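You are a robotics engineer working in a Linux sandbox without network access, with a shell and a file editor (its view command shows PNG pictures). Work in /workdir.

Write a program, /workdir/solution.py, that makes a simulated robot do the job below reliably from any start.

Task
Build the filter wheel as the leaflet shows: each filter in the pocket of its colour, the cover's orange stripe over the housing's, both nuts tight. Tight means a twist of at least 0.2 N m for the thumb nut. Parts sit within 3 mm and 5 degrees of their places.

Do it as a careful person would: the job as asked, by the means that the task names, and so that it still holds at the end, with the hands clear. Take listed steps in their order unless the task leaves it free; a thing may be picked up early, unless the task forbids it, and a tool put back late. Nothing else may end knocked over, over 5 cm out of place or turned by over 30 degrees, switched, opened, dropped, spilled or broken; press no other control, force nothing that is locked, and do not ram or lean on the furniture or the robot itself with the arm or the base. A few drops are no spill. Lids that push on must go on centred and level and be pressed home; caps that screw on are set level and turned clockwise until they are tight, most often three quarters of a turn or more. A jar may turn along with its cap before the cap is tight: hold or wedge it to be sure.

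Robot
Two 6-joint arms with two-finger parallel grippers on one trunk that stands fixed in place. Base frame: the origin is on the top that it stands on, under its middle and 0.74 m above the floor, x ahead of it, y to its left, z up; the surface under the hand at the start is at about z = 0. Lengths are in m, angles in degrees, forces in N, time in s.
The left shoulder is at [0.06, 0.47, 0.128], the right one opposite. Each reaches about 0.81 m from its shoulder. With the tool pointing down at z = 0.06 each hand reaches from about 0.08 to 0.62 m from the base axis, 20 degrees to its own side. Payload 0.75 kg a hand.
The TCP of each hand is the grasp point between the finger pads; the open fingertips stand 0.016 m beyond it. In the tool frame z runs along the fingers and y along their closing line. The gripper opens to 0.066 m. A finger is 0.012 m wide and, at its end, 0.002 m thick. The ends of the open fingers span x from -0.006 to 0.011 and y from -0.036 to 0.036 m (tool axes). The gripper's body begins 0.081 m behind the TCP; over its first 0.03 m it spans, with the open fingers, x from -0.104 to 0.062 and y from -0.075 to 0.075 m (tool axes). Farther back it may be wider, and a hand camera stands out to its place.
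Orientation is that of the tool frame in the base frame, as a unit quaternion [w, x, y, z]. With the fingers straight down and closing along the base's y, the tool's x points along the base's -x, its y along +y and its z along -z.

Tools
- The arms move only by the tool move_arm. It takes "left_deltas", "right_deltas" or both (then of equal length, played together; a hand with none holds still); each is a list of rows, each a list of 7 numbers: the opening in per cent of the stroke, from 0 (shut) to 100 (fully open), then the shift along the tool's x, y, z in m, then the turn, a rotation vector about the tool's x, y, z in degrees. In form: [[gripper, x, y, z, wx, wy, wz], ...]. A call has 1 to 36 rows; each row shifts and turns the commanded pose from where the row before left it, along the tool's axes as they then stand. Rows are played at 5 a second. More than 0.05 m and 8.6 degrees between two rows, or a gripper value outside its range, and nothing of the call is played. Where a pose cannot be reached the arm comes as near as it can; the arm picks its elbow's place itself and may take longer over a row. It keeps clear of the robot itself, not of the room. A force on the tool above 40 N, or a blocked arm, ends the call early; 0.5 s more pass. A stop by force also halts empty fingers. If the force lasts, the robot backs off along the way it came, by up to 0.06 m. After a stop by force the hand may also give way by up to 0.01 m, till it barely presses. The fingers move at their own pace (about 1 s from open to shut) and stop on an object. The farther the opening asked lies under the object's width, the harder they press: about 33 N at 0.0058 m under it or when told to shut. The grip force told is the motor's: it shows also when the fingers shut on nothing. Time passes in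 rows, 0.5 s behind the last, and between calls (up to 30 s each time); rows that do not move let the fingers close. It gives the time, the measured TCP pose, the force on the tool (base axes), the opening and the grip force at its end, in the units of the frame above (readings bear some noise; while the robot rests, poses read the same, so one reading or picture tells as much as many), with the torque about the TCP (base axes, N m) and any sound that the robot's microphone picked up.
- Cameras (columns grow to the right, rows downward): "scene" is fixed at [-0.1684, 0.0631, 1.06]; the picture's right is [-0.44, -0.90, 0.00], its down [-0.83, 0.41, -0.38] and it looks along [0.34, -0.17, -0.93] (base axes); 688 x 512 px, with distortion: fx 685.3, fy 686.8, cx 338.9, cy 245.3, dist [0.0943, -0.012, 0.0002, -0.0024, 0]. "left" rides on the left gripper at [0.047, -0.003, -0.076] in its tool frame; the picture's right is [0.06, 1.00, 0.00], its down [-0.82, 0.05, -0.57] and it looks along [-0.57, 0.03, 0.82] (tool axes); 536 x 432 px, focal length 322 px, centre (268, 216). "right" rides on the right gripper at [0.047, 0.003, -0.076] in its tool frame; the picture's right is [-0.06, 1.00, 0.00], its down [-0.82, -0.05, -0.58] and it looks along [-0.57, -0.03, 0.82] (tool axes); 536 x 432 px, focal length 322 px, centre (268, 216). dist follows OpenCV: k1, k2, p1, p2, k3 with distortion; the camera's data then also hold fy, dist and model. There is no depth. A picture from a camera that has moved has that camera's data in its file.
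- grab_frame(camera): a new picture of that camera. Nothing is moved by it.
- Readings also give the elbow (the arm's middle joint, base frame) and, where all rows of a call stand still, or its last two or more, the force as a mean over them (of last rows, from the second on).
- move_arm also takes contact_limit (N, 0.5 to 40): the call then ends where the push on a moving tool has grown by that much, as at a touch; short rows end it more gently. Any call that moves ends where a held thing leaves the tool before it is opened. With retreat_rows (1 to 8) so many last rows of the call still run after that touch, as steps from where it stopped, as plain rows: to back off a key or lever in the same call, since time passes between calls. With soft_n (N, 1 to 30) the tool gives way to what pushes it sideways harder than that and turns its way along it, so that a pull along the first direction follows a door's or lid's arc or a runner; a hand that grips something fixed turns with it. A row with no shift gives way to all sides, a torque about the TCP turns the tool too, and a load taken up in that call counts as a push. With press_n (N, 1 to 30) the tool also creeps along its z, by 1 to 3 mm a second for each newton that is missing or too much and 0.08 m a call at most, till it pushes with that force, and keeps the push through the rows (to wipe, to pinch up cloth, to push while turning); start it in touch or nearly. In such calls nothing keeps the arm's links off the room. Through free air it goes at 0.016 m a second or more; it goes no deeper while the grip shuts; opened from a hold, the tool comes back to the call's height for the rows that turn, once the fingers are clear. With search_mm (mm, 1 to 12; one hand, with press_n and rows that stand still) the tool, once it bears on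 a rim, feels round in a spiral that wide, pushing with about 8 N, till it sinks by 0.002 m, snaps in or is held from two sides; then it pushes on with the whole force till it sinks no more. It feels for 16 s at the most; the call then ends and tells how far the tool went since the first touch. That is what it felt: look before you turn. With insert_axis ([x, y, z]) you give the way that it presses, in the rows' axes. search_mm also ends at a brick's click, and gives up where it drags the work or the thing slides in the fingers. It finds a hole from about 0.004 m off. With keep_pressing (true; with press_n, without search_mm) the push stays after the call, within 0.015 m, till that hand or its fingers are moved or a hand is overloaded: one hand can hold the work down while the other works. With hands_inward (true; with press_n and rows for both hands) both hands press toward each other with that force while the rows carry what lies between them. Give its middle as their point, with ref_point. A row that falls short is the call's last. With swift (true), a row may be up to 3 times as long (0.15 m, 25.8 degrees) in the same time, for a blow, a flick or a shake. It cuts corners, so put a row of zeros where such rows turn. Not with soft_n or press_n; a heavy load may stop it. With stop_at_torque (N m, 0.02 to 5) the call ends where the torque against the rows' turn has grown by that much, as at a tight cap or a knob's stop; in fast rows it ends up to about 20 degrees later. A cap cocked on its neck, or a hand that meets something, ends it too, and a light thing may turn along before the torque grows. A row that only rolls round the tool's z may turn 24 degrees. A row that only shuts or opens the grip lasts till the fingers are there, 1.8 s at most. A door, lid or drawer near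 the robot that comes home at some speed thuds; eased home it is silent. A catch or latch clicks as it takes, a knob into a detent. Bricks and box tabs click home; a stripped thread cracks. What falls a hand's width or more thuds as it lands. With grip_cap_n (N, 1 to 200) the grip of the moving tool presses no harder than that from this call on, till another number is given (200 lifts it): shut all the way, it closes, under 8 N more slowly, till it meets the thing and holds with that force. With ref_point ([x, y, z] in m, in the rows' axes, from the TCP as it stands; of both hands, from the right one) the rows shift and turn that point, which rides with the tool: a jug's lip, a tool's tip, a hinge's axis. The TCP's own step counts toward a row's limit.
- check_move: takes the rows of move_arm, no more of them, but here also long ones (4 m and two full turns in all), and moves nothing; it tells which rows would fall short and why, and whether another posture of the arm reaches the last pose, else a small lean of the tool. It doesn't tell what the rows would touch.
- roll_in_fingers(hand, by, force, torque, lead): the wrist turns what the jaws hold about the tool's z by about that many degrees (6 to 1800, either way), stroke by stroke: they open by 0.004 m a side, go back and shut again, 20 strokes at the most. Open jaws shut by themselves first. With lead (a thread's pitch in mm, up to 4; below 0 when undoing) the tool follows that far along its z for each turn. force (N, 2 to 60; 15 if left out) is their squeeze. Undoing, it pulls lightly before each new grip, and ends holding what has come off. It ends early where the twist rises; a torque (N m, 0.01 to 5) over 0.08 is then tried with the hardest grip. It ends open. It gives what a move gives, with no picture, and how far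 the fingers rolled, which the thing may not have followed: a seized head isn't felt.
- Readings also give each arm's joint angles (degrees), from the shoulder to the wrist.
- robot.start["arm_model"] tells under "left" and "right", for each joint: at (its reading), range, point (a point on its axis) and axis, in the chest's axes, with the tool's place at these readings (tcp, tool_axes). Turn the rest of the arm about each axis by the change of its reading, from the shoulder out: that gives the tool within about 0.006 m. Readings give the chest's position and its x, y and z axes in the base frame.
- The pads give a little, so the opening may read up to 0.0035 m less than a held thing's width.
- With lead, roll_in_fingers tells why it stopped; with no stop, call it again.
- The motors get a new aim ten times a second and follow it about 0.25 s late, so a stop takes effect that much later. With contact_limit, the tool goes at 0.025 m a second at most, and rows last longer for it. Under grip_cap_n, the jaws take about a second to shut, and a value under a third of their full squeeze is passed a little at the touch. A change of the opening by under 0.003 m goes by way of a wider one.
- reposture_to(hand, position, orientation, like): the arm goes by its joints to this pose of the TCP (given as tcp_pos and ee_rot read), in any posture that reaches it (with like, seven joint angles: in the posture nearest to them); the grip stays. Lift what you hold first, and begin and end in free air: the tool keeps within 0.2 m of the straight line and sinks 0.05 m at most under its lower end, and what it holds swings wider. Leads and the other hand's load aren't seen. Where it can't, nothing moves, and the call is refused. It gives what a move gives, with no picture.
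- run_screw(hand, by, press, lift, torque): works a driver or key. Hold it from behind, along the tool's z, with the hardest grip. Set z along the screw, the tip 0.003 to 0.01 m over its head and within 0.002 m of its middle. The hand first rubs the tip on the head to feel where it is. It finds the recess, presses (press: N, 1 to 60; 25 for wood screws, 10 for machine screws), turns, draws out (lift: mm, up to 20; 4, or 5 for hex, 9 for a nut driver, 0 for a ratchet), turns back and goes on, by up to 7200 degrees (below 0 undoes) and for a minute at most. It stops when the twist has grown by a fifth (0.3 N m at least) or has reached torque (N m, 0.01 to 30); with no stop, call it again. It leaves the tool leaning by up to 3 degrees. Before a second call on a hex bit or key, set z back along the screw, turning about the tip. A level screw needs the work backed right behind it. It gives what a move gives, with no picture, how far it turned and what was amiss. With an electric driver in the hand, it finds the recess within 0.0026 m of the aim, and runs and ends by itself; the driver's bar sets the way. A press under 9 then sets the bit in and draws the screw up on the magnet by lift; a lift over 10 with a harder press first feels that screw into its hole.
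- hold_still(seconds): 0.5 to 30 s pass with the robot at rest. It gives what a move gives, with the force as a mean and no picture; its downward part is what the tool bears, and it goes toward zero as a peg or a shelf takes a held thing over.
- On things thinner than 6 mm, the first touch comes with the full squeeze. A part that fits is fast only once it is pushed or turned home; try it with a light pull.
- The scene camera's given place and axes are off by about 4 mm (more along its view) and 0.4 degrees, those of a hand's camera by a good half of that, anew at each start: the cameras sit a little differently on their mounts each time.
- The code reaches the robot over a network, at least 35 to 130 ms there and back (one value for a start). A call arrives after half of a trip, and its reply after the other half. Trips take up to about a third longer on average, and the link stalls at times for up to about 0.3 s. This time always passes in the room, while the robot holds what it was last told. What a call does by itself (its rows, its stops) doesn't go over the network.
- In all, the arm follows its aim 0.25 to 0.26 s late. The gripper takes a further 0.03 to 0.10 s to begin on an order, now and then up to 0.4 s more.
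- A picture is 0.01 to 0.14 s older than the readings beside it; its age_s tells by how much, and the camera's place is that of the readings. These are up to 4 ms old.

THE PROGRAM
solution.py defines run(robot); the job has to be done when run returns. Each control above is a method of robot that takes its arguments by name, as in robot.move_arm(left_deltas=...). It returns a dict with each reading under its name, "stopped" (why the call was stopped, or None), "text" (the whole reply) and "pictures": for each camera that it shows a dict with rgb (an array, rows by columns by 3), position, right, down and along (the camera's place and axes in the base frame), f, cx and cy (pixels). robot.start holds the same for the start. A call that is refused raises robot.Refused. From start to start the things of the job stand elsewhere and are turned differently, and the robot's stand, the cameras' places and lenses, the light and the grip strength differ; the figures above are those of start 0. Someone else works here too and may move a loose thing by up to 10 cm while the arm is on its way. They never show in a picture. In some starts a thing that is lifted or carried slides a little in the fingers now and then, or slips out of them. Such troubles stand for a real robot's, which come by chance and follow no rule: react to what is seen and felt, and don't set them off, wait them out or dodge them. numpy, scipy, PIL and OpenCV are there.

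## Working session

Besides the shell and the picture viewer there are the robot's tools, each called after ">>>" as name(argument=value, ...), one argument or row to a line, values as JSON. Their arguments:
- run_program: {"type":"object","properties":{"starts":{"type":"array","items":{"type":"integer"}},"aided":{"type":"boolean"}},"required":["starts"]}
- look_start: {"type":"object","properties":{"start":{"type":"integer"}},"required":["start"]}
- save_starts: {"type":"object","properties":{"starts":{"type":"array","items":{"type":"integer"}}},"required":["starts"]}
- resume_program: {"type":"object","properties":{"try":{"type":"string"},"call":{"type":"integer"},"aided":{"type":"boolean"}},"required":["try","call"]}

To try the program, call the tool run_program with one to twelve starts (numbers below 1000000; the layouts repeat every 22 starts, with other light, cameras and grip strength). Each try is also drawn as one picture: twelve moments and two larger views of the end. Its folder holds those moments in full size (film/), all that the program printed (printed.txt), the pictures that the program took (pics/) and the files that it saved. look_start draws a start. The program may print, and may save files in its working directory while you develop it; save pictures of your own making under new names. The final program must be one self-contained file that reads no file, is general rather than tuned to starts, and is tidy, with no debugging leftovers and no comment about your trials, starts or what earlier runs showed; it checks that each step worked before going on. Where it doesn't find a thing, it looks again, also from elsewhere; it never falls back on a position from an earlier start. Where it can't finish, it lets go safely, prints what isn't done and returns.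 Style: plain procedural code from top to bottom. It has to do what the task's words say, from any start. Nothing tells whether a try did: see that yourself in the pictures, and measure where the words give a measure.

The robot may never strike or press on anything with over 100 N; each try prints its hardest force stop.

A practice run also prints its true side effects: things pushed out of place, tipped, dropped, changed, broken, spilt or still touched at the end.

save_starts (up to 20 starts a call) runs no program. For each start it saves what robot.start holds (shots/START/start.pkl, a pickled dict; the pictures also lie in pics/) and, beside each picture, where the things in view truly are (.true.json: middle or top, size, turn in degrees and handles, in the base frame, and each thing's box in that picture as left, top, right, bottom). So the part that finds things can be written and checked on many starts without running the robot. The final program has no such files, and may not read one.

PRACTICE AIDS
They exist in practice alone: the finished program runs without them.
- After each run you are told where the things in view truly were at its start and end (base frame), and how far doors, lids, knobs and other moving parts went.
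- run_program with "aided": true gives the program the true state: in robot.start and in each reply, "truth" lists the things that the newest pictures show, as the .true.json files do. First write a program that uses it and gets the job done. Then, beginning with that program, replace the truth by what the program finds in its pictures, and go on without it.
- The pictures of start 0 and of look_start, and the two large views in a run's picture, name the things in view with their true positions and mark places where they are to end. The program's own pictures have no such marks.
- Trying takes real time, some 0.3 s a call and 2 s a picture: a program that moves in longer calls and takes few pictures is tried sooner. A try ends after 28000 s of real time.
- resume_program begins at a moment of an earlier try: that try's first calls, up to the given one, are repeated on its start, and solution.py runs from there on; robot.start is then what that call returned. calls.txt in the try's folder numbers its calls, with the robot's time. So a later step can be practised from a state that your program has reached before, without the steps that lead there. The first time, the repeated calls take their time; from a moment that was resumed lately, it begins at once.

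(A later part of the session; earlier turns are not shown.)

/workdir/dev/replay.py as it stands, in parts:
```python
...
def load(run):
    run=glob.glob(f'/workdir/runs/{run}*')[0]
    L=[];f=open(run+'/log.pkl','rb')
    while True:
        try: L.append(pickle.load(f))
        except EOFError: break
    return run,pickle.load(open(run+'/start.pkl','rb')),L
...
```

>>> run_program(
  starts=[2,7,10,15,17,20],
  aided=true,
)

```text
start 2: the program ran to its end; ended at 1320 s after 661 calls; force stops 0; side effects: none; picture: runs/034_start2/film.png
truly, at the start (base frame, m): filter disc middle [0.481, 0.321, 0.012], turned -55.0 degrees; red filter middle [0.098, -0.32, 0.009], turned -16.0 degrees; yellow filter middle [0.218, -0.135, 0.009], turned 32.0 degrees; green filter middle [0.252, 0.182, 0.009], turned -66.0 degrees; blue filter middle [0.232, -0.384, 0.009], turned -111.0 degrees; purple filter middle [0.39, 0.196, 0.009], turned -29.0 degrees; clear cover middle [0.366, -0.224, 0.011], turned -163.0 degrees; thumb nut middle [0.141, 0.132, 0.008], turned 17.0 degrees; thumb nut middle [0.334, 0.199, 0.008], turned 66.0 degrees; leaflet middle [0.629, -0.038, 0.133], turned -97.0 degrees
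truly, at the end (base frame, m): filter disc middle [0.275, 0.02, 0.023], turned -90.0 degrees; red filter middle [0.316, 0.02, 0.023], turned -85.0 degrees; yellow filter middle [0.287, -0.02, 0.023], turned -101.0 degrees; green filter middle [0.241, -0.005, 0.023], turned -151.0 degrees; blue filter middle [0.241, 0.045, 0.023], turned 4.0 degrees; purple filter middle [0.288, 0.059, 0.023], turned 2.0 degrees; clear cover middle [0.274, 0.021, 0.043], turned -90.0 degrees; thumb nut middle [0.335, -0.04, 0.045], turned 146.0 degrees; thumb nut middle [0.215, 0.08, 0.045], turned -102.0 degrees
drop [ 317. -262.   95.]; drop [ 372. -204.   95.]; head [ 76. 250.]; drop [194. 292.  95.]; The filter wheel is built.
calls 661 clock 1319.9 cpu 77.1

start 7: the program ran to its end; ended at 1441 s after 706 calls; force stops 0; side effects: none; picture: runs/034_start7/film.png
truly, at the start (base frame, m): filter disc middle [0.416, 0.085, 0.012], turned -76.0 degrees; red filter middle [0.087, -0.301, 0.009], turned 5.0 degrees; yellow filter middle [0.159, -0.167, 0.009], turned -87.0 degrees; green filter middle [0.297, 0.205, 0.009], turned -154.0 degrees; blue filter middle [0.271, -0.421, 0.009], turned 0.0 degrees; purple filter middle [0.172, 0.373, 0.009], turned -141.0 degrees; clear cover middle [0.323, -0.201, 0.011], turned -67.0 degrees; thumb nut middle [0.167, 0.031, 0.008], turned -110.0 degrees; thumb nut middle [0.387, 0.273, 0.008], turned 44.0 degrees; leaflet middle [0.625, -0.025, 0.133], turned -87.0 degrees
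truly, at the end (base frame, m): filter disc middle [0.275, -0.03, 0.023], turned -89.0 degrees; red filter middle [0.317, -0.029, 0.023], turned -73.0 degrees; yellow filter middle [0.289, -0.069, 0.023], turned 132.0 degrees; green filter middle [0.242, -0.056, 0.023], turned 111.0 degrees; blue filter middle [0.241, -0.006, 0.023], turned 135.0 degrees; purple filter middle [0.287, 0.01, 0.023], turned -27.0 degrees; clear cover middle [0.274, -0.029, 0.043], turned -90.0 degrees; thumb nut middle [0.215, 0.03, 0.045], turned -98.0 degrees; thumb nut middle [0.335, -0.09, 0.045], turned 98.0 degrees
rim [ 407. -519.]; drop [ 156. -213.   95.]; head [ 364. -158.]; drop [ 193. -218.   95.]; The filter wheel is built.
calls 706 clock 1440.7 cpu 78.3

start 10: the program ran to its end; ended at 1283 s after 645 calls; force stops 0; side effects: none; picture: runs/034_start10/film.png
truly, at the start (base frame, m): filter disc middle [0.363, 0.11, 0.012], turned -155.0 degrees; red filter middle [0.381, -0.057, 0.009], turned -103.0 degrees; yellow filter middle [0.174, -0.17, 0.009], turned 12.0 degrees; green filter middle [0.25, 0.339, 0.009], turned 107.0 degrees; blue filter middle [0.104, -0.29, 0.009], turned -155.0 degrees; purple filter middle [0.21, 0.23, 0.009], turned -26.0 degrees; clear cover middle [0.339, -0.368, 0.011], turned -41.0 degrees; thumb nut middle [0.225, 0.117, 0.008], turned 154.0 degrees; thumb nut middle [0.132, 0.009, 0.008], turned 153.0 degrees; leaflet middle [0.593, -0.068, 0.133], turned -92.0 degrees
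truly, at the end (base frame, m): filter disc middle [0.275, -0.03, 0.023], turned -90.0 degrees; red filter middle [0.317, -0.03, 0.023], turned 78.0 degrees; yellow filter middle [0.288, -0.07, 0.023], turned -131.0 degrees; green filter middle [0.241, -0.055, 0.023], turned -8.0 degrees; blue filter middle [0.241, -0.006, 0.023], turned -91.0 degrees; purple filter middle [0.288, 0.009, 0.023], turned 108.0 degrees; clear cover middle [0.275, -0.029, 0.043], turned -90.0 degrees; thumb nut middle [0.215, 0.03, 0.045], turned 10.0 degrees; thumb nut middle [0.335, -0.09, 0.045], turned -52.0 degrees; ramp block middle [0.226, 0.835, 0.029], turned -90.0 degrees
head [ 355. -341.]; drop [ 302. -259.   95.]; drop [261. 294.  95.]; drop [236. 296.  95.]; The filter wheel is built.
calls 645 clock 1283.3 cpu 76.9

start 15: the program ran to its end; ended at 1306 s after 665 calls; force stops 0; side effects: none; picture: runs/034_start15/film.png
truly, at the start (base frame, m): filter disc middle [0.34, 0.188, 0.012], turned 112.0 degrees; red filter middle [0.107, -0.27, 0.009], turned -3.0 degrees; yellow filter middle [0.226, -0.147, 0.009], turned -90.0 degrees; green filter middle [0.178, 0.181, 0.009], turned -97.0 degrees; blue filter middle [0.172, -0.295, 0.009], turned 154.0 degrees; purple filter middle [0.123, 0.262, 0.009], turned 9.0 degrees; clear cover middle [0.374, -0.26, 0.011], turned 165.0 degrees; thumb nut middle [0.105, -0.009, 0.008], turned 130.0 degrees; thumb nut middle [0.109, 0.068, 0.008], turned -154.0 degrees; leaflet middle [0.619, 0.061, 0.133], turned -88.0 degrees
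truly, at the end (base frame, m): filter disc middle [0.275, -0.03, 0.023], turned -89.0 degrees; red filter middle [0.317, -0.029, 0.023], turned -80.0 degrees; yellow filter middle [0.289, -0.07, 0.023], turned 138.0 degrees; green filter middle [0.242, -0.056, 0.023], turned -170.0 degrees; blue filter middle [0.241, -0.006, 0.023], turned -121.0 degrees; purple filter middle [0.287, 0.01, 0.023], turned 152.0 degrees; clear cover middle [0.274, -0.03, 0.043], turned -90.0 degrees; thumb nut middle [0.215, 0.03, 0.045], turned -67.0 degrees; thumb nut middle [0.335, -0.09, 0.045], turned 7.0 degrees
drop [ 335. -240.   95.]; drop [ 171. -289.   95.]; rim [284. 206.]; drop [325. 229.  95.]; The filter wheel is built.
calls 665 clock 1305.7 cpu 74.2

start 17: the program ran to its end; ended at 1545 s after 765 calls; force stops 0; side effects: none; picture: runs/034_start17/film.png
truly, at the start (base frame, m): filter disc middle [0.26, 0.221, 0.012], turned -114.0 degrees; red filter middle [0.076, -0.167, 0.009], turned 17.0 degrees; yellow filter middle [0.267, -0.378, 0.009], turned 79.0 degrees; green filter middle [0.294, 0.361, 0.009], turned -14.0 degrees; blue filter middle [0.179, -0.366, 0.009], turned 151.0 degrees; purple filter middle [-0.003, 0.2, 0.009], turned 171.0 degrees; clear cover middle [0.219, -0.18, 0.011], turned -27.0 degrees; thumb nut middle [0.343, 0.405, 0.008], turned -180.0 degrees; thumb nut middle [0.069, 0.185, 0.008], turned 141.0 degrees; leaflet middle [0.564, -0.061, 0.133], turned -72.0 degrees
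truly, at the end (base frame, m): filter disc middle [0.225, 0.02, 0.023], turned -90.0 degrees; red filter middle [0.267, 0.019, 0.023], turned -74.0 degrees; yellow filter middle [0.237, -0.02, 0.023], turned -12.0 degrees; green filter middle [0.19, -0.005, 0.023], turned -137.0 degrees; blue filter middle [0.191, 0.045, 0.023], turned -103.0 degrees; purple filter middle [0.238, 0.059, 0.023], turned -16.0 degrees; clear cover middle [0.225, 0.021, 0.043], turned -90.0 degrees; thumb nut middle [0.165, 0.08, 0.045], turned -101.0 degrees; thumb nut middle [0.285, -0.04, 0.045], turned 57.0 degrees
drop [376. 275.  95.]; rim [294. 423.]; rim [459. 500.]; head [329. 308.]; The filter wheel is built.
calls 765 clock 1544.8 cpu 76.8

start 20: the program ran to its end; ended at 1404 s after 697 calls; force stops 0; side effects: none; picture: runs/034_start20/film.png
truly, at the start (base frame, m): filter disc middle [0.38, 0.135, 0.012], turned -18.0 degrees; red filter middle [0.121, -0.044, 0.009], turned 78.0 degrees; yellow filter middle [0.11, -0.338, 0.009], turned 57.0 degrees; green filter middle [0.229, 0.279, 0.009], turned -7.0 degrees; blue filter middle [0.035, -0.192, 0.009], turned -154.0 degrees; purple filter middle [0.243, 0.116, 0.009], turned 28.0 degrees; clear cover middle [0.37, -0.27, 0.011], turned -56.0 degrees; thumb nut middle [0.101, 0.064, 0.008], turned -79.0 degrees; thumb nut middle [0.171, 0.081, 0.008], turned 66.0 degrees; leaflet middle [0.629, 0.04, 0.133], turned -99.0 degrees
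truly, at the end (base frame, m): filter disc middle [0.275, -0.03, 0.023], turned -90.0 degrees; red filter middle [0.317, -0.03, 0.023], turned -2.0 degrees; yellow filter middle [0.288, -0.07, 0.023], turned -84.0 degrees; green filter middle [0.241, -0.055, 0.023], turned -100.0 degrees; blue filter middle [0.241, -0.006, 0.023], turned -99.0 degrees; purple filter middle [0.287, 0.01, 0.023], turned 161.0 degrees; clear cover middle [0.274, -0.029, 0.043], turned -90.0 degrees; thumb nut middle [0.335, -0.09, 0.045], turned 43.0 degrees; thumb nut middle [0.215, 0.03, 0.045], turned 131.0 degrees
rim [ 362. -283.]; drop [ 359. -245.   95.]; rim [ 41. 234.]; head [308. 324.]; The filter wheel is built.
calls 697 clock 1403.8 cpu 68.5
```

```bash
cd /workdir; cp solution_029.py solution.py; cat > dev/nutsheet.py <<'E'
import pickle, glob, re, sys, numpy as np, cv2
tiles = []
for d in sorted(sum((glob.glob(f'/workdir/runs/{p}*') for p in sys.argv[1:]), [])):
    ns = [int(m[1]) for m in re.finditer(r'\[(\d+)\] ## tighten', open(d + '/trace.txt').read())]
    f = open(d + '/log.pkl', 'rb'); L = [pickle.load(f) for _ in range(max(ns, default=0))]
    for n in ns:
        name, kw, r = next(x for x in L[:n][::-1] if x[0] == 'grab_frame')
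        im = r['pictures'][kw['camera']]['rgb'][30:210, 178:358].copy()
        cv2.putText(im, d.split('start')[-1], (3, 15), 0, 0.5, (255, 0, 0)); tiles.append(im)
tiles += [tiles[0] * 0] * (-len(tiles) % 6)
cv2.imwrite('/workdir/view/a.png', np.vstack([np.hstack(tiles[i:i + 6]) for i in range(0, len(tiles), 6)])[..., ::-1])
E
python dev/nutsheet.py 033 034; for d in runs/034_*; do echo -n "${d##*start}: "; grep -E 'TEST|## stand_up|passed its' $d/trace.txt | sed -E 's/^\[[0-9]+\] //; s/TEST (\w+).*/| \1/; s/## stand_up \[<\S+ \S+ \S+ \S+ t([0-9]+).*/up(\1)/; s/> move_arm.*passed its.*/touch/' | tr '\n' ' '; echo; done
```

```text
10: | head up(0) up(89) | drop up(0) up(89) | drop up(0) up(89) | drop up(0) up(89) 
15: | drop up(0) up(0) up(89) | drop up(0) up(89) | rim up(89) | drop up(0) up(89) 
17: | drop | rim up(90) up(0) up(90) | rim up(90) | head up(0) up(89) 
2: | drop | drop up(0) up(89) | head up(0) up(89) | drop up(0) up(90) 
20: | rim | drop up(0) up(89) | rim up(90) | head up(89) 
7: | rim | drop up(0) up(90) up(89) | head up(0) up(89) | drop up(0) up(89) 
```

View /workdir/view/a.png

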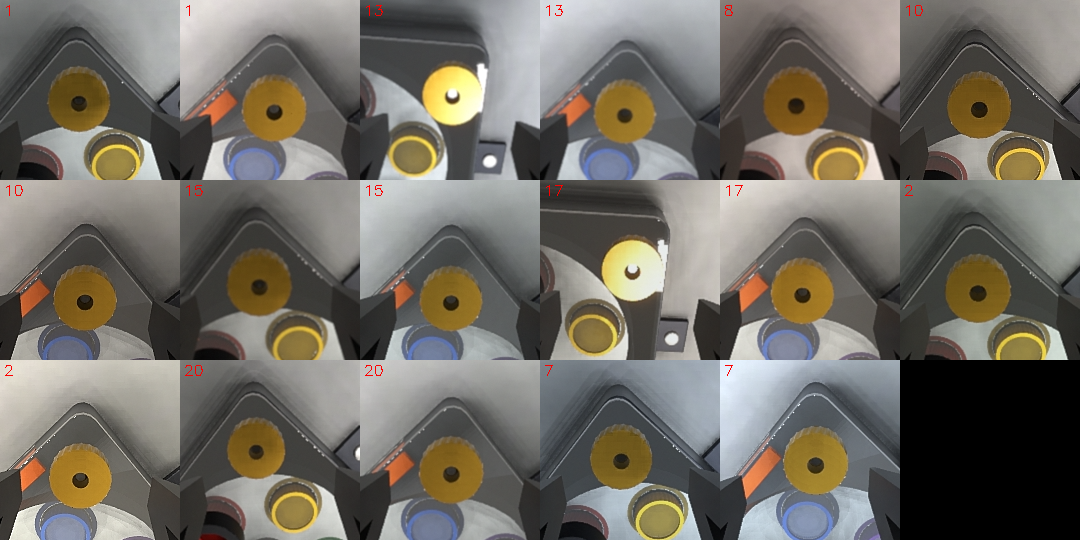

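```bash
cd /workdir && ls && cat build.sh && FINAL=1 ./build.sh; python dev/lint.py; wc -l solution.py src/*
```

```text
__pycache__
build.sh
dev
pics
runs
shots
solution.py
solution_029.py
src
src_bak028
src_bak031
start0
view
#!/bin/bash
# build.sh [last part] ; FINAL=1 leaves the harness out
cd /workdir/src
if [ -n "$1" ]; then cat [0-9]_*.py $1 > ../solution.py; else cat [0-9]_*.py > ../solution.py; fi
[ -z "$FINAL" ] && cat ../dev/tail.py >> ../solution.py
python -m py_compile ../solution.py && wc -l ../solution.py
1544 ../solution.py
unused globals ['run']
duplicates []
  1544 solution.py
   133 src/1_head.py
   233 src/2_arm.py
   180 src/3_edges.py
   207 src/4_models.py
   136 src/5_find.py
   129 src/6_search.py
   144 src/7_grips.py
   307 src/8_handling.py
    75 src/9_run.py
    98 src/x_base.py
    21 src/x_chk.py
    40 src/x_drop.py
   122 src/x_exp.py
    47 src/x_fall.py
    19 src/x_scan.py
  3435 total
```

```bash
cd /workdir && sed -n 1,560p solution.py
```

```text
"""Builds the filter wheel: disc, five filters, cover and two thumb nuts.

Lengths are in mm. A pose is a 4 x 4 matrix in the base frame. The frame of a part lies in the
middle of its underside, with z up and x toward the red pocket, the port or the window.
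"""
from functools import partial
from itertools import product
from types import SimpleNamespace

import cv2
import numpy as np

HANDS = ("left", "right")
SIDE = {"left": 1, "right": -1}
UP = np.array([0.0, 0.0, 1.0])
DEG = np.pi / 180

# Measures of the parts.
HOUSING_HALF, HOUSING_TOP, BORE, STUD_TOP, WASHER_TOP = 76.8, 32.0, 63.0, 53.0, 12.0
STUDS = ((60.0, -60.0), (-60.0, 60.0))
DISC_TOP, POCKET_CIRCLE = 8.0, 42.0
POCKETS = {"red": 0, "yellow": -72, "green": -144, "blue": 144, "purple": 72}
PLATE_TOP, PORT = 5.6, 42.0
# Where the fingers take a part: x and radius of the round grip, its top, height of the fingertips.
GRIPS = {"disc": (0.0, 15.0, 22.0, 11.0), "cover": (PORT, 17.8, 21.1, 9.0),
         "filter": (0.0, 13.6, 17.0, 8.0), "nut": (0.0, 12.6, 15.0, 5.5)}
OUTER_RADIUS = {"disc": 60.2, "cover": 106.0, "filter": 14.0, "nut": 13.0}
# For each kind of part: the height of its underside when it is in place (a nut: before it is screwed
# down), how far above that it is lined up, and by how much it may miss that height.
SEATS = {"disc": (12.0, 32.0, 2.5), "filter": (14.7, 20.0, 2.7), "cover": (32.0, 30.0, 4.0), "nut": (43.4, 17.0, 5.0)}
PITCH, TIGHT, COVER_NUT = 1.0, 0.2, 37.6
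WRIST_FRICTION = 0.04
# The height of the middle of a nut's knurl when the nut stands upright, lies on its rim, or lies on its head.
KNURL = (10.45, 12.56, 4.55)

# Colours: hue in degrees, and the change of red, green and blue from grey into the colour.
HUES = {"red": 3, "yellow": 45, "green": 132, "blue": 222, "purple": 271, "nut": 41, "stripe": 22}
TINTS = {name: 0.6 * np.array(tint) for name, tint in {
    "red": (1, -0.5, -0.5), "yellow": (0.55, 0.45, -1), "green": (-0.75, 1, -0.25),
    "blue": (-0.85, -0.15, 1), "purple": (0.25, -1, 0.75), "nut": (0.75, 0.25, -1),
    "stripe": (1, 0, -1)}.items()}
BRIGHTER = np.ones(3) / 3
ANY_STEP = np.zeros(3)

# The arms.
FINGERTIP, STROKE, WRIST_LENGTH, REACH = 16.3, 66.0, 200.0, 593.0
MAX_TWIST = 165 * DEG
CARRY_HEIGHT = 105.0
BACK_OFF = np.array([1.4, 3.0, 2.4, 1.5, -2.0, 2.0]) * DEG
STROKE_TURN, KNOB_OPENING = 310, 38.0
# The robot's camera post and the feet of its arms, as (height, radius).
POST = ((35, 42), (70, 34), (130, 22), (200, 22), (270, 22))
ARM_FOOT = ((14, 104), (70, 66))
# Where the left hand searches the table from, as (x, y, yaw), and where it views the housing from, as
# (distance back from its middle, height, yaw). The right hand does the mirror image.
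LOOKOUTS = ((200, 100, 0), (300, 270, 0), (320, 200, 60), (220, 290, 90), (150, 250, 180), (170, 100, -170))
CALIBRATION_VIEWS = ((0, 150, 0), (60, 115, -135), (70, 115, -45), (0, 105, 80))
# For standing a fallen nut up: the hand's yaw against the nut with its lean before and after, and open places.
RIGHTING_LEANS = ((0, 40, -45), (180, -45, 40), (0, 0, 0), (180, 0, 0))
CLEARINGS = ((350, 400), (310, 290))

job = SimpleNamespace()


class Stuck(Exception):
    """The job cannot go on."""


# ---------------------------------------------------------------- poses

def pose(turn=np.eye(3), place=(0, 0, 0)):
    result = np.eye(4)
    result[:3, :3], result[:3, 3] = turn, place
    return result


def turn_by(vector):
    return cv2.Rodrigues(np.array(vector, float))[0]


def turn_vector(turn):
    sine = np.array([turn[2, 1] - turn[1, 2], turn[0, 2] - turn[2, 0], turn[1, 0] - turn[0, 1]]) / 2
    size = np.linalg.norm(sine)
    return sine * np.arctan2(size, (np.trace(turn) - 1) / 2) / size if size > 1e-12 else sine


def inverse(frame):
    return pose(frame[:3, :3].T, -frame[:3, :3].T @ frame[:3, 3])


def apply(frame, points):
    return np.asarray(points, float) @ frame[:3, :3].T + frame[:3, 3]


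def nudge(step):
    return pose(turn_by(step[3:]), step[:3])


def difference(first, second):
    """The shift and turn from the first pose to the second, in the axes of the first."""
    between = inverse(first) @ second
    return np.r_[between[:3, 3], turn_vector(between[:3, :3])]


def level(x, y, z=0.0, yaw=0.0):
    return pose(turn_by(UP * yaw), (x, y, z))


def pointing_down(place, yaw):
    return pose(turn_by(UP * yaw) @ np.diag([-1.0, 1.0, -1.0]), place)


def raised(frame, height):
    return pose(frame[:3, :3], frame[:3, 3] + UP * height)


def yaw_of(frame):
    return np.arctan2(-frame[0, 1], frame[1, 1])


def tilt_of(frame):
    return np.arccos(min(abs(frame[2, 2]), 1.0))


def wrap(angle):
    return (angle + np.pi) % (2 * np.pi) - np.pi


def apart(first, second):
    """The distance between two poses, seen from above."""
    return np.linalg.norm(first[:2, 3] - second[:2, 3])


# ---------------------------------------------------------------- arms

JOINTS = [0, 1, 3, 4, 5, 6]


def describe_arm(start, hand):
    model, chest = start["arm_model"][hand], np.array(start["chest position"])
    axes = np.array(model["axis"])[JOINTS]
    points = (np.array(model["point"])[JOINTS] + chest) * 1000
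    tool = pose(nearest_turn(np.array(model["tool_axes"]).T), (np.array(model["tcp"]) + chest) * 1000)
    return SimpleNamespace(
        at=np.array(model["at"])[JOINTS] * DEG, axes=axes / np.linalg.norm(axes, axis=1)[:, None],
        points=points, tool=tool, shoulder=points[1], mount=nominal_mount(hand),
        aim=read_pose(hand), opening=STROKE, load=None)


def nearest_turn(matrix):
    left, _, right = np.linalg.svd(matrix)
    return left @ right


def forward(hand, angles):
    """The tool's pose at these joint angles, and its Jacobian in base axes."""
    arm, frame, axes, points = job.arms[hand], np.eye(4), [], []
    for axis, point, angle in zip(arm.axes, arm.points, angles - arm.at):
        axes.append(frame[:3, :3] @ axis)
        points.append(apply(frame, point))
        turn = turn_by(axis * angle)
        frame = frame @ pose(turn, point - turn @ point)
    frame = frame @ arm.tool
    return frame, np.c_[np.cross(axes, frame[:3, 3] - np.array(points)), axes].T


def solve_angles(hand, goal, angles):
    weight = np.array([1, 1, 1, 300, 300, 300])
    for _ in range(30):
        frame, jacobian = forward(hand, angles)
        miss = weight * np.r_[goal[:3, 3] - frame[:3, 3], turn_vector(goal[:3, :3] @ frame[:3, :3].T)]
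        if np.abs(miss).max() < 0.005:
            break
        jacobian = jacobian * weight[:, None]
        step = np.linalg.solve(jacobian.T @ jacobian + 10 * np.eye(6), jacobian.T @ miss)
        angles = angles + step * min(1, 0.3 / np.abs(step).max())
    return angles


def read_pose(hand):
    w, *vector = job.reply[hand + "_ee_rot"]
    size = max(np.linalg.norm(vector), 1e-9)
    turn = turn_by(np.array(vector) * 2 * np.arctan2(size, w) / size)
    return pose(turn, np.array(job.reply[hand + "_tcp_pos"]) * 1000)


def read_angles(hand):
    rounded = np.array(job.reply[hand + "_joint angles"])[JOINTS] * DEG
    return (rounded + solve_angles(hand, read_pose(hand), rounded)) / 2


def read_opening(hand):
    return job.reply[hand + "_opening"] * 1000


def offsets(hand):
    """How far the true joint angles lie from their readings, as far as is known by now."""
    return job.errors[6 * HANDS.index(hand):][:6]


def tool_pose(hand):
    return forward(hand, read_angles(hand) + offsets(hand))[0]


def bearing(hand, place):
    x, y = (place - job.arms[hand].shoulder)[:2]
    return np.arctan2(y, x)


def nearest_hand(frame):
    return min(HANDS, key=lambda hand: np.linalg.norm(frame[:3, 3] - job.arms[hand].shoulder))


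def twist(hand, frame):
    """The turn of the tool against the arm, which the last joint limits."""
    return wrap(yaw_of(frame) - bearing(hand, frame[:3, 3]))


def strain(hand, frame):
    """How awkward the pose is for this arm: near 0 if it is easy, infinite if it is out of reach."""
    stretch = np.linalg.norm(frame[:3, 3] - WRIST_LENGTH * frame[:3, 2] - job.arms[hand].shoulder)
    turn = abs(twist(hand, frame))
    if stretch > REACH or turn > MAX_TWIST:
        return np.inf
    return max(stretch - REACH + 20, 0) / 5 + (turn / MAX_TWIST) ** 2 + 4 * (turn > MAX_TWIST - 10 * DEG)


def rows_along(start, frames, opening):
    rows = []
    for frame in frames:
        step = difference(start, frame)
        count = int(max(1, np.ceil(np.linalg.norm(step[:3]) / 48), np.ceil(np.linalg.norm(step[3:]) / DEG / 8.4)))
        for index in range(count):
            shift = turn_by(step[3:] * index / count).T @ step[:3] / count / 1000
            rows.append([100 * opening / STROKE, *shift.tolist(), *(step[3:] / count / DEG).tolist()])
        start = frame
    return rows


def play(hand, frames, **options):
    """Leads the aim through these poses, given as the motors read them. Tells whether it got there."""
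    arm = job.arms[hand]
    rows = rows_along(arm.aim, frames, arm.opening)
    for first in range(0, len(rows), 36):
        job.reply = job.robot.move_arm(**{hand + "_deltas": rows[first:first + 36]}, **options)
        if job.reply["stopped"] or "out of reach" in job.reply["text"]:
            arm.aim = read_pose(hand)
            return False
    arm.aim = frames[-1]
    return True


def angles_along(hand, frames):
    """The joint readings at which the tool truly takes these poses."""
    angles, path = read_angles(hand), []
    for frame in frames:
        angles = solve_angles(hand, frame, angles)
        path.append(angles - offsets(hand))
    return path


def as_read(hand, frames):
    return [forward(hand, angles)[0] for angles in angles_along(hand, frames)]


def set_opening(hand, opening):
    job.arms[hand].opening = opening
    play(hand, [job.arms[hand].aim] * 2)


def pulled_in(hand, place, margin=-6):
    """The place itself, or the nearest one at that height which the arm can reach."""
    shoulder = job.arms[hand].shoulder
    limit = np.sqrt((REACH - margin) ** 2 - (place[2] + WRIST_LENGTH - shoulder[2]) ** 2)
    out = (place - shoulder)[:2]
    return np.r_[shoulder[:2] + out * min(1, limit / np.linalg.norm(out)), place[2]]


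def pushed_out(hand, place):
    """The nearest place where the hand can turn clear of the camera post and of its own arm."""
    for centre, room in ((np.zeros(2), 175), (job.arms[hand].shoulder[:2], 230)):
        out = place[:2] - centre
        place = np.r_[centre + out * max(1, room / np.linalg.norm(out)), place[2]]
    return place


def route(hand, start, goal, height):
    """Poses that lead up to that height, across and down to the goal."""
    first, last = (pulled_in(hand, np.r_[frame[:2, 3], max(height, frame[2, 3])]) for frame in (start, goal))
    leaving, arriving = (pointing_down(pushed_out(hand, place), yaw_of(frame))
                         for place, frame in ((first, start), (last, goal)))
    twists = [twist(hand, start) + wrap(twist(hand, leaving) - twist(hand, start)),
              twist(hand, goal) + wrap(twist(hand, arriving) - twist(hand, goal))]
    count = int(max(np.linalg.norm(last - first) / 32, abs(twists[1] - twists[0]) / DEG / 5.5)) + 1
    frames = [pose(start[:3, :3], first)]
    for share in (1 - np.cos(np.linspace(0, np.pi, count + 1))) / 2:
        place = pushed_out(hand, leaving[:3, 3] + share * (arriving[:3, 3] - leaving[:3, 3]))
        turn = np.clip(twists[0] + share * (twists[1] - twists[0]), -MAX_TWIST, MAX_TWIST)
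        frames.append(pointing_down(place, bearing(hand, place) + turn))
    return frames + [pose(goal[:3, :3], last), goal]


def make_way(hand, goal):
    """Sends the other arm away if it might be in this one's way."""
    other = HANDS[1 - HANDS.index(hand)]
    if SIDE[other] * read_pose(other)[1, 3] < 330 and SIDE[hand] * goal[1, 3] < 330:
        park(other)


def travel(hand, goal, height=CARRY_HEIGHT):
    """Takes the tool over the parts to the goal."""
    make_way(hand, goal)
    return play(hand, as_read(hand, route(hand, tool_pose(hand), goal, height)))


def park(hand):
    return play(hand, as_read(hand, route(hand, tool_pose(hand), parking_pose(hand), 160)))


def parking_pose(hand):
    return pointing_down((330, 450 * SIDE[hand], 190), 0)


def settle(hand, goal, tolerance):
    """Brings the tool exactly to a pose close by. Tells whether it is there or nearly so.

    Friction leaves each joint behind its aim, so the joints come in from the same side every time,
    the side on which a descent goes on, and what they then lack is added to the next aim.
    """
    arm, angles = job.arms[hand], angles_along(hand, [goal])[0]
    run_up = [forward(hand, angles - share * BACK_OFF)[0] for share in (1, 1, 0.6, 0.3, 0.1, 0)]
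    for attempt in range(9):
        if not play(hand, run_up):
            return False
        arm.aim = arm.aim @ nudge(difference(arm.aim, read_pose(hand)) * (0.6 if attempt else 1))
        miss, allowed = difference(goal, tool_pose(hand)), tolerance + max(attempt - 2, 0) / 8
        if np.linalg.norm(miss[:2]) < allowed and abs(miss[2]) < 2.5 and np.linalg.norm(miss[3:]) < allowed * DEG:
            break
    return np.linalg.norm(miss[:3]) < 4


def within_reach(hand, goal):
    """Asks the robot whether the arm can come down to this pose, with some room to spare all round."""
    make_way(hand, goal)
    frames = route(hand, tool_pose(hand), raised(goal, 40), CARRY_HEIGHT)
    frames = frames[:-2:3] + frames[-2:] + [level(x, y, -3) @ goal for x, y in ((3, 3), (3, -3), (-3, -3), (-3, 3))]
    angles = angles_along(hand, frames + [raised(goal, 25)])
    aims = [job.arms[hand].aim] + [forward(hand, each)[0] for each in angles + [angles[-1] - BACK_OFF]]
    steps = [difference(*pair) for pair in zip(aims, aims[1:])]
    rows = [[70, *(step[:3] / 1000).tolist(), *(step[3:] / DEG).tolist()] for step in steps]
    return "fall short" not in job.robot.check_move(**{hand + "_deltas": rows})["text"]


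def shift_up(hand, height, step=4.0, **options):
    """Moves the aim straight up, or down for a height below zero."""
    aim, count = job.arms[hand].aim, int(np.ceil(abs(height) / step))
    return play(hand, [raised(aim, height * (index + 1) / count) for index in range(count)], **options)


def descend(hand, goal, gap, tolerance, contact_limit=15):
    """Lines the tool up above the goal and lowers it. Gives by how much it stays too high."""
    if settle(hand, raised(goal, gap), tolerance):
        shift_up(hand, goal[2, 3] - tool_pose(hand)[2, 3], contact_limit=contact_limit)
    return tool_pose(hand)[2, 3] - goal[2, 3]


# ---------------------------------------------------------------- pictures and edge fitting
# An outline is an array with one row for each point on an edge: the point, the edge's direction,
# the direction across it, and the change of colour to be expected in that direction.

def make_view(picture, camera=None):
    if camera is None:
        axes = np.array([picture["right"], picture["down"], picture["along"]]).T
        camera = pose(nearest_turn(axes), np.array(picture["position"]) * 1000)
    return SimpleNamespace(
        image=picture["rgb"].astype(np.float32), camera=camera,
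        focal=np.array([picture["f"], picture.get("fy", picture["f"])]),
        centre=np.array([picture["cx"], picture["cy"]]) - 0.5,
        lens=np.array(picture.get("dist", np.zeros(5)), float),
        free=np.ones(picture["rgb"].shape[:2], np.uint8))


def project(view, points):
    points = apply(inverse(view.camera), points)
    flat = points[..., :2] / np.maximum(points[..., 2:], 5)
    if view.lens.any():
        k1, k2, p1, p2, k3 = view.lens
        x, y, square = flat[..., :1], flat[..., 1:], np.minimum((flat ** 2).sum(-1, keepdims=True), 1.0)
        flat = flat * (1 + square * (k1 + square * (k2 + square * k3))) + np.concatenate(
            [2 * p1 * x * y + p2 * (square + 2 * x * x), p1 * (square + 2 * y * y) + 2 * p2 * x * y], -1)
    return flat * view.focal + view.centre


def is_free(view, pixels):
    rows, columns = view.free.shape
    u, v = np.round(pixels).astype(int).T
    inside = (u >= 3) & (u < columns - 3) & (v >= 3) & (v < rows - 3)
    return inside & (view.free[np.clip(v, 0, rows - 1), np.clip(u, 0, columns - 1)] > 0)


def blank_out(view, pixels, margin=4):
    """Leaves the convex hull of these pixels out of all fits."""
    hull = np.zeros_like(view.free)
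    cv2.fillConvexPoly(hull, cv2.convexHull(np.int32(np.clip(pixels, -3000, 3000))), 1)
    view.free = view.free * (1 - cv2.dilate(hull, cv2.getStructuringElement(cv2.MORPH_ELLIPSE, (2 * margin + 1,) * 2)))


def edge_rows(points, along, across, step):
    return np.hstack([np.broadcast_to(part, points.shape) for part in (points, along, across, step)])


def line(start, end, across, step, count, inset=0.0):
    start, span = np.array(start, float), np.subtract(end, start)
    shares = inset + (1 - 2 * inset) * (np.arange(count) + 0.5) / count
    return edge_rows(start + shares[:, None] * span, span / np.linalg.norm(span), across, step)


def circle(x, y, z, radius, step, count):
    angles = (np.arange(count) + 0.5) * 2 * np.pi / count
    out = np.c_[np.cos(angles), np.sin(angles), np.zeros(count)]
    return edge_rows(out * radius + (x, y, z), np.cross(UP, out), out, step)


def flanks(x, y, low, high, radius, eye, step, count):
    """The two straight sides of an upright cylinder."""
    toward = eye[:2] - (x, y)
    spread = np.arccos(radius / max(np.linalg.norm(toward), radius))
    angles = np.arctan2(toward[1], toward[0]) + np.array([-spread, spread])
    return np.vstack([line(out * radius + (x, y, low), out * radius + (x, y, high), out, step, count)
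                      for out in np.c_[np.cos(angles), np.sin(angles), np.zeros(2)]])


def facing(outline, eye):
    return ((eye - outline[:, :3]) * outline[:, 6:9]).sum(1)


def near_side(outline, eye, margin=0.0):
    return outline[facing(outline, eye) > margin]


def far_side(outline, eye, margin=0.0):
    return outline[facing(outline, eye) <= -margin]


def sight_at(outline, eye, height):
    """Where the lines of sight to the edge points pass that height."""
    toward = eye - outline[:, :3]
    return outline[:, :2] + toward[:, :2] * ((height - outline[:, 2]) / toward[:, 2])[:, None]


def not_behind(outline, eye, x, y, low, high, radius):
    """The edge points that an upright cylinder leaves in sight."""
    hidden = np.zeros(len(outline), bool)
    for height in np.linspace(low, high, 5):
        hidden |= (height > outline[:, 2]) & (np.linalg.norm(sight_at(outline, eye, height) - (x, y), axis=1) < radius)
    return outline[~hidden]


def moved(outline, frame):
    turn = frame[:3, :3].T
    return np.c_[apply(frame, outline[:, :3]), outline[:, 3:6] @ turn, outline[:, 6:9] @ turn, outline[:, 9:]]


def in_picture(view, frame, model):
    """The points of the model's outline that the view can show, their pixels and their normals."""
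    outline = model(apply(inverse(frame), view.camera[:3, 3]))
    placed = moved(outline, frame)
    pixels = project(view, placed[:, :3])
    normals = (project(view, placed[:, :3] + 0.1 * placed[:, 3:6]) - pixels)[:, ::-1] * (1, -1)
    across = project(view, placed[:, :3] + 0.1 * placed[:, 6:9]) - pixels
    normals *= (np.sign((normals * across).sum(1)) / (np.linalg.norm(normals, axis=1) + 1e-12))[:, None]
    shown = is_free(view, pixels)
    return outline[shown], pixels[shown], normals[shown]


def find_edges(view, pixels, normals, steps, reach):
    """Looks along each normal for the expected change of colour. Gives its pixel and its strength."""
    distances = np.arange(-reach - 1.5, reach + 1.51, 0.5)
    profile = 0
    for aside in (-1, 0, 1):
        starts = pixels + aside * normals[:, ::-1] * (-1, 1)
        grid = np.float32(starts[:, None] + distances[:, None] * normals[:, None])
        profile = profile + cv2.remap(view.image, grid[..., 0], grid[..., 1], cv2.INTER_LINEAR,
                                      borderMode=cv2.BORDER_REPLICATE) / 3
    slope = (profile[:, 4:] - profile[:, :-4] + profile[:, 3:-1] - profile[:, 1:-3]) / 3
    score = np.where(steps.any(1)[:, None], (slope * steps[:, None]).sum(2), np.sqrt((slope ** 2).mean(2)))
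    distances, middle = distances[3:-3], score[:, 1:-1]
    peaks = np.where((middle >= score[:, :-2]) & (middle > score[:, 2:]), np.maximum(middle, 0), 0)
    best, index = np.argmax(peaks * np.exp(-(distances / reach) ** 2), 1), np.arange(len(pixels))
    before, top, after = (score[index, best + shift] for shift in range(3))
    found = distances[best] + 0.25 * np.clip((before - after) / np.minimum(before - 2 * top + after, -1e-6), -1, 1)
    return pixels + found[:, None] * normals, peaks[index, best]


def fit(view, frame, model, leeway, expected=None, reaches=(8, 5, 3, 2, 2)):
    """Fits the model's pose to the edges in the picture.

    leeway is how far the pose may lie from the expected one: mm across, mm up, tilt and yaw in
    degrees. The result holds the pose, its covariance, and how many of the edge points agree.
    """
    expected = frame if expected is None else expected
    across, up, tilt, yaw = leeway
    prior = np.diag(np.array([across, across, up, tilt * DEG, tilt * DEG, yaw * DEG]) ** -2.0)
    result = SimpleNamespace(pose=frame, covariance=np.linalg.inv(prior), count=0, share=0.0)
    for reach in reaches:
        outline, pixels, normals = in_picture(view, frame, model)
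        if len(outline) < 10:
            return result
        targets, strength = find_edges(view, pixels, normals, outline[:, 9:], reach)
        strength = np.minimum(strength / 10, 1) * (strength > 2.5) * is_free(view, targets)
        for _ in range(4):
            misses = [((targets - project(view, apply(frame @ nudge(step), outline[:, :3]))) * normals).sum(1)
                      for step in np.vstack([np.zeros(6), np.eye(6) * 1e-4])]
            miss, jacobian = misses[0], (misses[0] - np.array(misses[1:])).T * 1e4
            weight = 4 * strength / (1 + (5 * miss / reach) ** 2)
            information = jacobian.T @ (jacobian * weight[:, None]) + prior
            pull = jacobian.T @ (weight * miss) - prior @ difference(expected, frame)
            frame = frame @ nudge(np.linalg.solve(information, pull))
    count = int(((np.abs(miss) < 0.9) & (strength > 0)).sum())
    return SimpleNamespace(pose=frame, covariance=np.linalg.inv(information), count=count, share=count / len(outline))


def shift_to_edges(view, frame, model, span, yaws=(0,)):
    """Slides the outline over the picture by up to span pixels. Gives the pose that suits it best."""
    smooth, free = cv2.GaussianBlur(view.image, (0, 0), 1.5), view.free[..., None]
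    slopes = np.concatenate([cv2.Sobel(smooth, -1, 1, 0) * free, cv2.Sobel(smooth, -1, 0, 1) * free], 2) / 8
    slopes = np.pad(slopes, ((span, span), (span, span), (0, 0)))
    best_score, best = 0, frame
    for yaw in yaws:
        turned = frame @ level(0, 0, 0, yaw * DEG)
        outline, pixels, normals = in_picture(view, turned, model)
        score = np.zeros((span + 1, span + 1), np.float32)
        thin = slice(None, None, max(1, len(outline) // 150))
        for (u, v), normal, step in zip(np.round(pixels[thin]).astype(int), normals[thin], outline[thin, 9:]):
            if step.any():
                patch = slopes[v:v + 2 * span + 1:2, u:u + 2 * span + 1:2]
                score += np.clip(patch @ np.float32(np.outer(normal, step).ravel()), -2, 6) * thin.step
        if score.max() > best_score:
            shift = 2 * np.array(np.unravel_index(score.argmax(), score.shape))[::-1] - span
            before, after = (view.camera[:3, :3] @ np.r_[(pixel - view.centre) / view.focal, 1]
                             for pixel in (pixels.mean(0), pixels.mean(0) + shift))
            swing = turn_by(np.cross(before, after) / np.linalg.norm(before) / np.linalg.norm(after))
            best_score, best = score.max(), pose(swing, view.camera[:3, 3] - swing @ view.camera[:3, 3]) @ turned
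    return best


# ---------------------------------------------------------------- outlines of the parts, as seen from eye

def square_outline(half, z):
    end = half - 8.3
    sides = [line((side * half, -end, z), (side * half, end, z), (side, 0, 0), BRIGHTER, 30) for side in (-1, 1)]
    sides += [line((-end, side * half, z), (end, side * half, z), (0, side, 0), BRIGHTER, 30) for side in (-1, 1)]
    return np.vstack(sides)


def stripe_outline(z):
    step, outer, inner, end = -TINTS["stripe"], -75.65, -67.9, 45.2
    ends = [line((outer, side * end, z), (inner, side * end, z), (0, side, 0), step, 4, 0.15) for side in (-1, 1)]
    return np.vstack([line((outer, -end, z), (outer, end, z), (-1, 0, 0), step, 24),
                      line((inner, -end, z), (inner, end, z), (1, 0, 0), step, 24), *ends])
```

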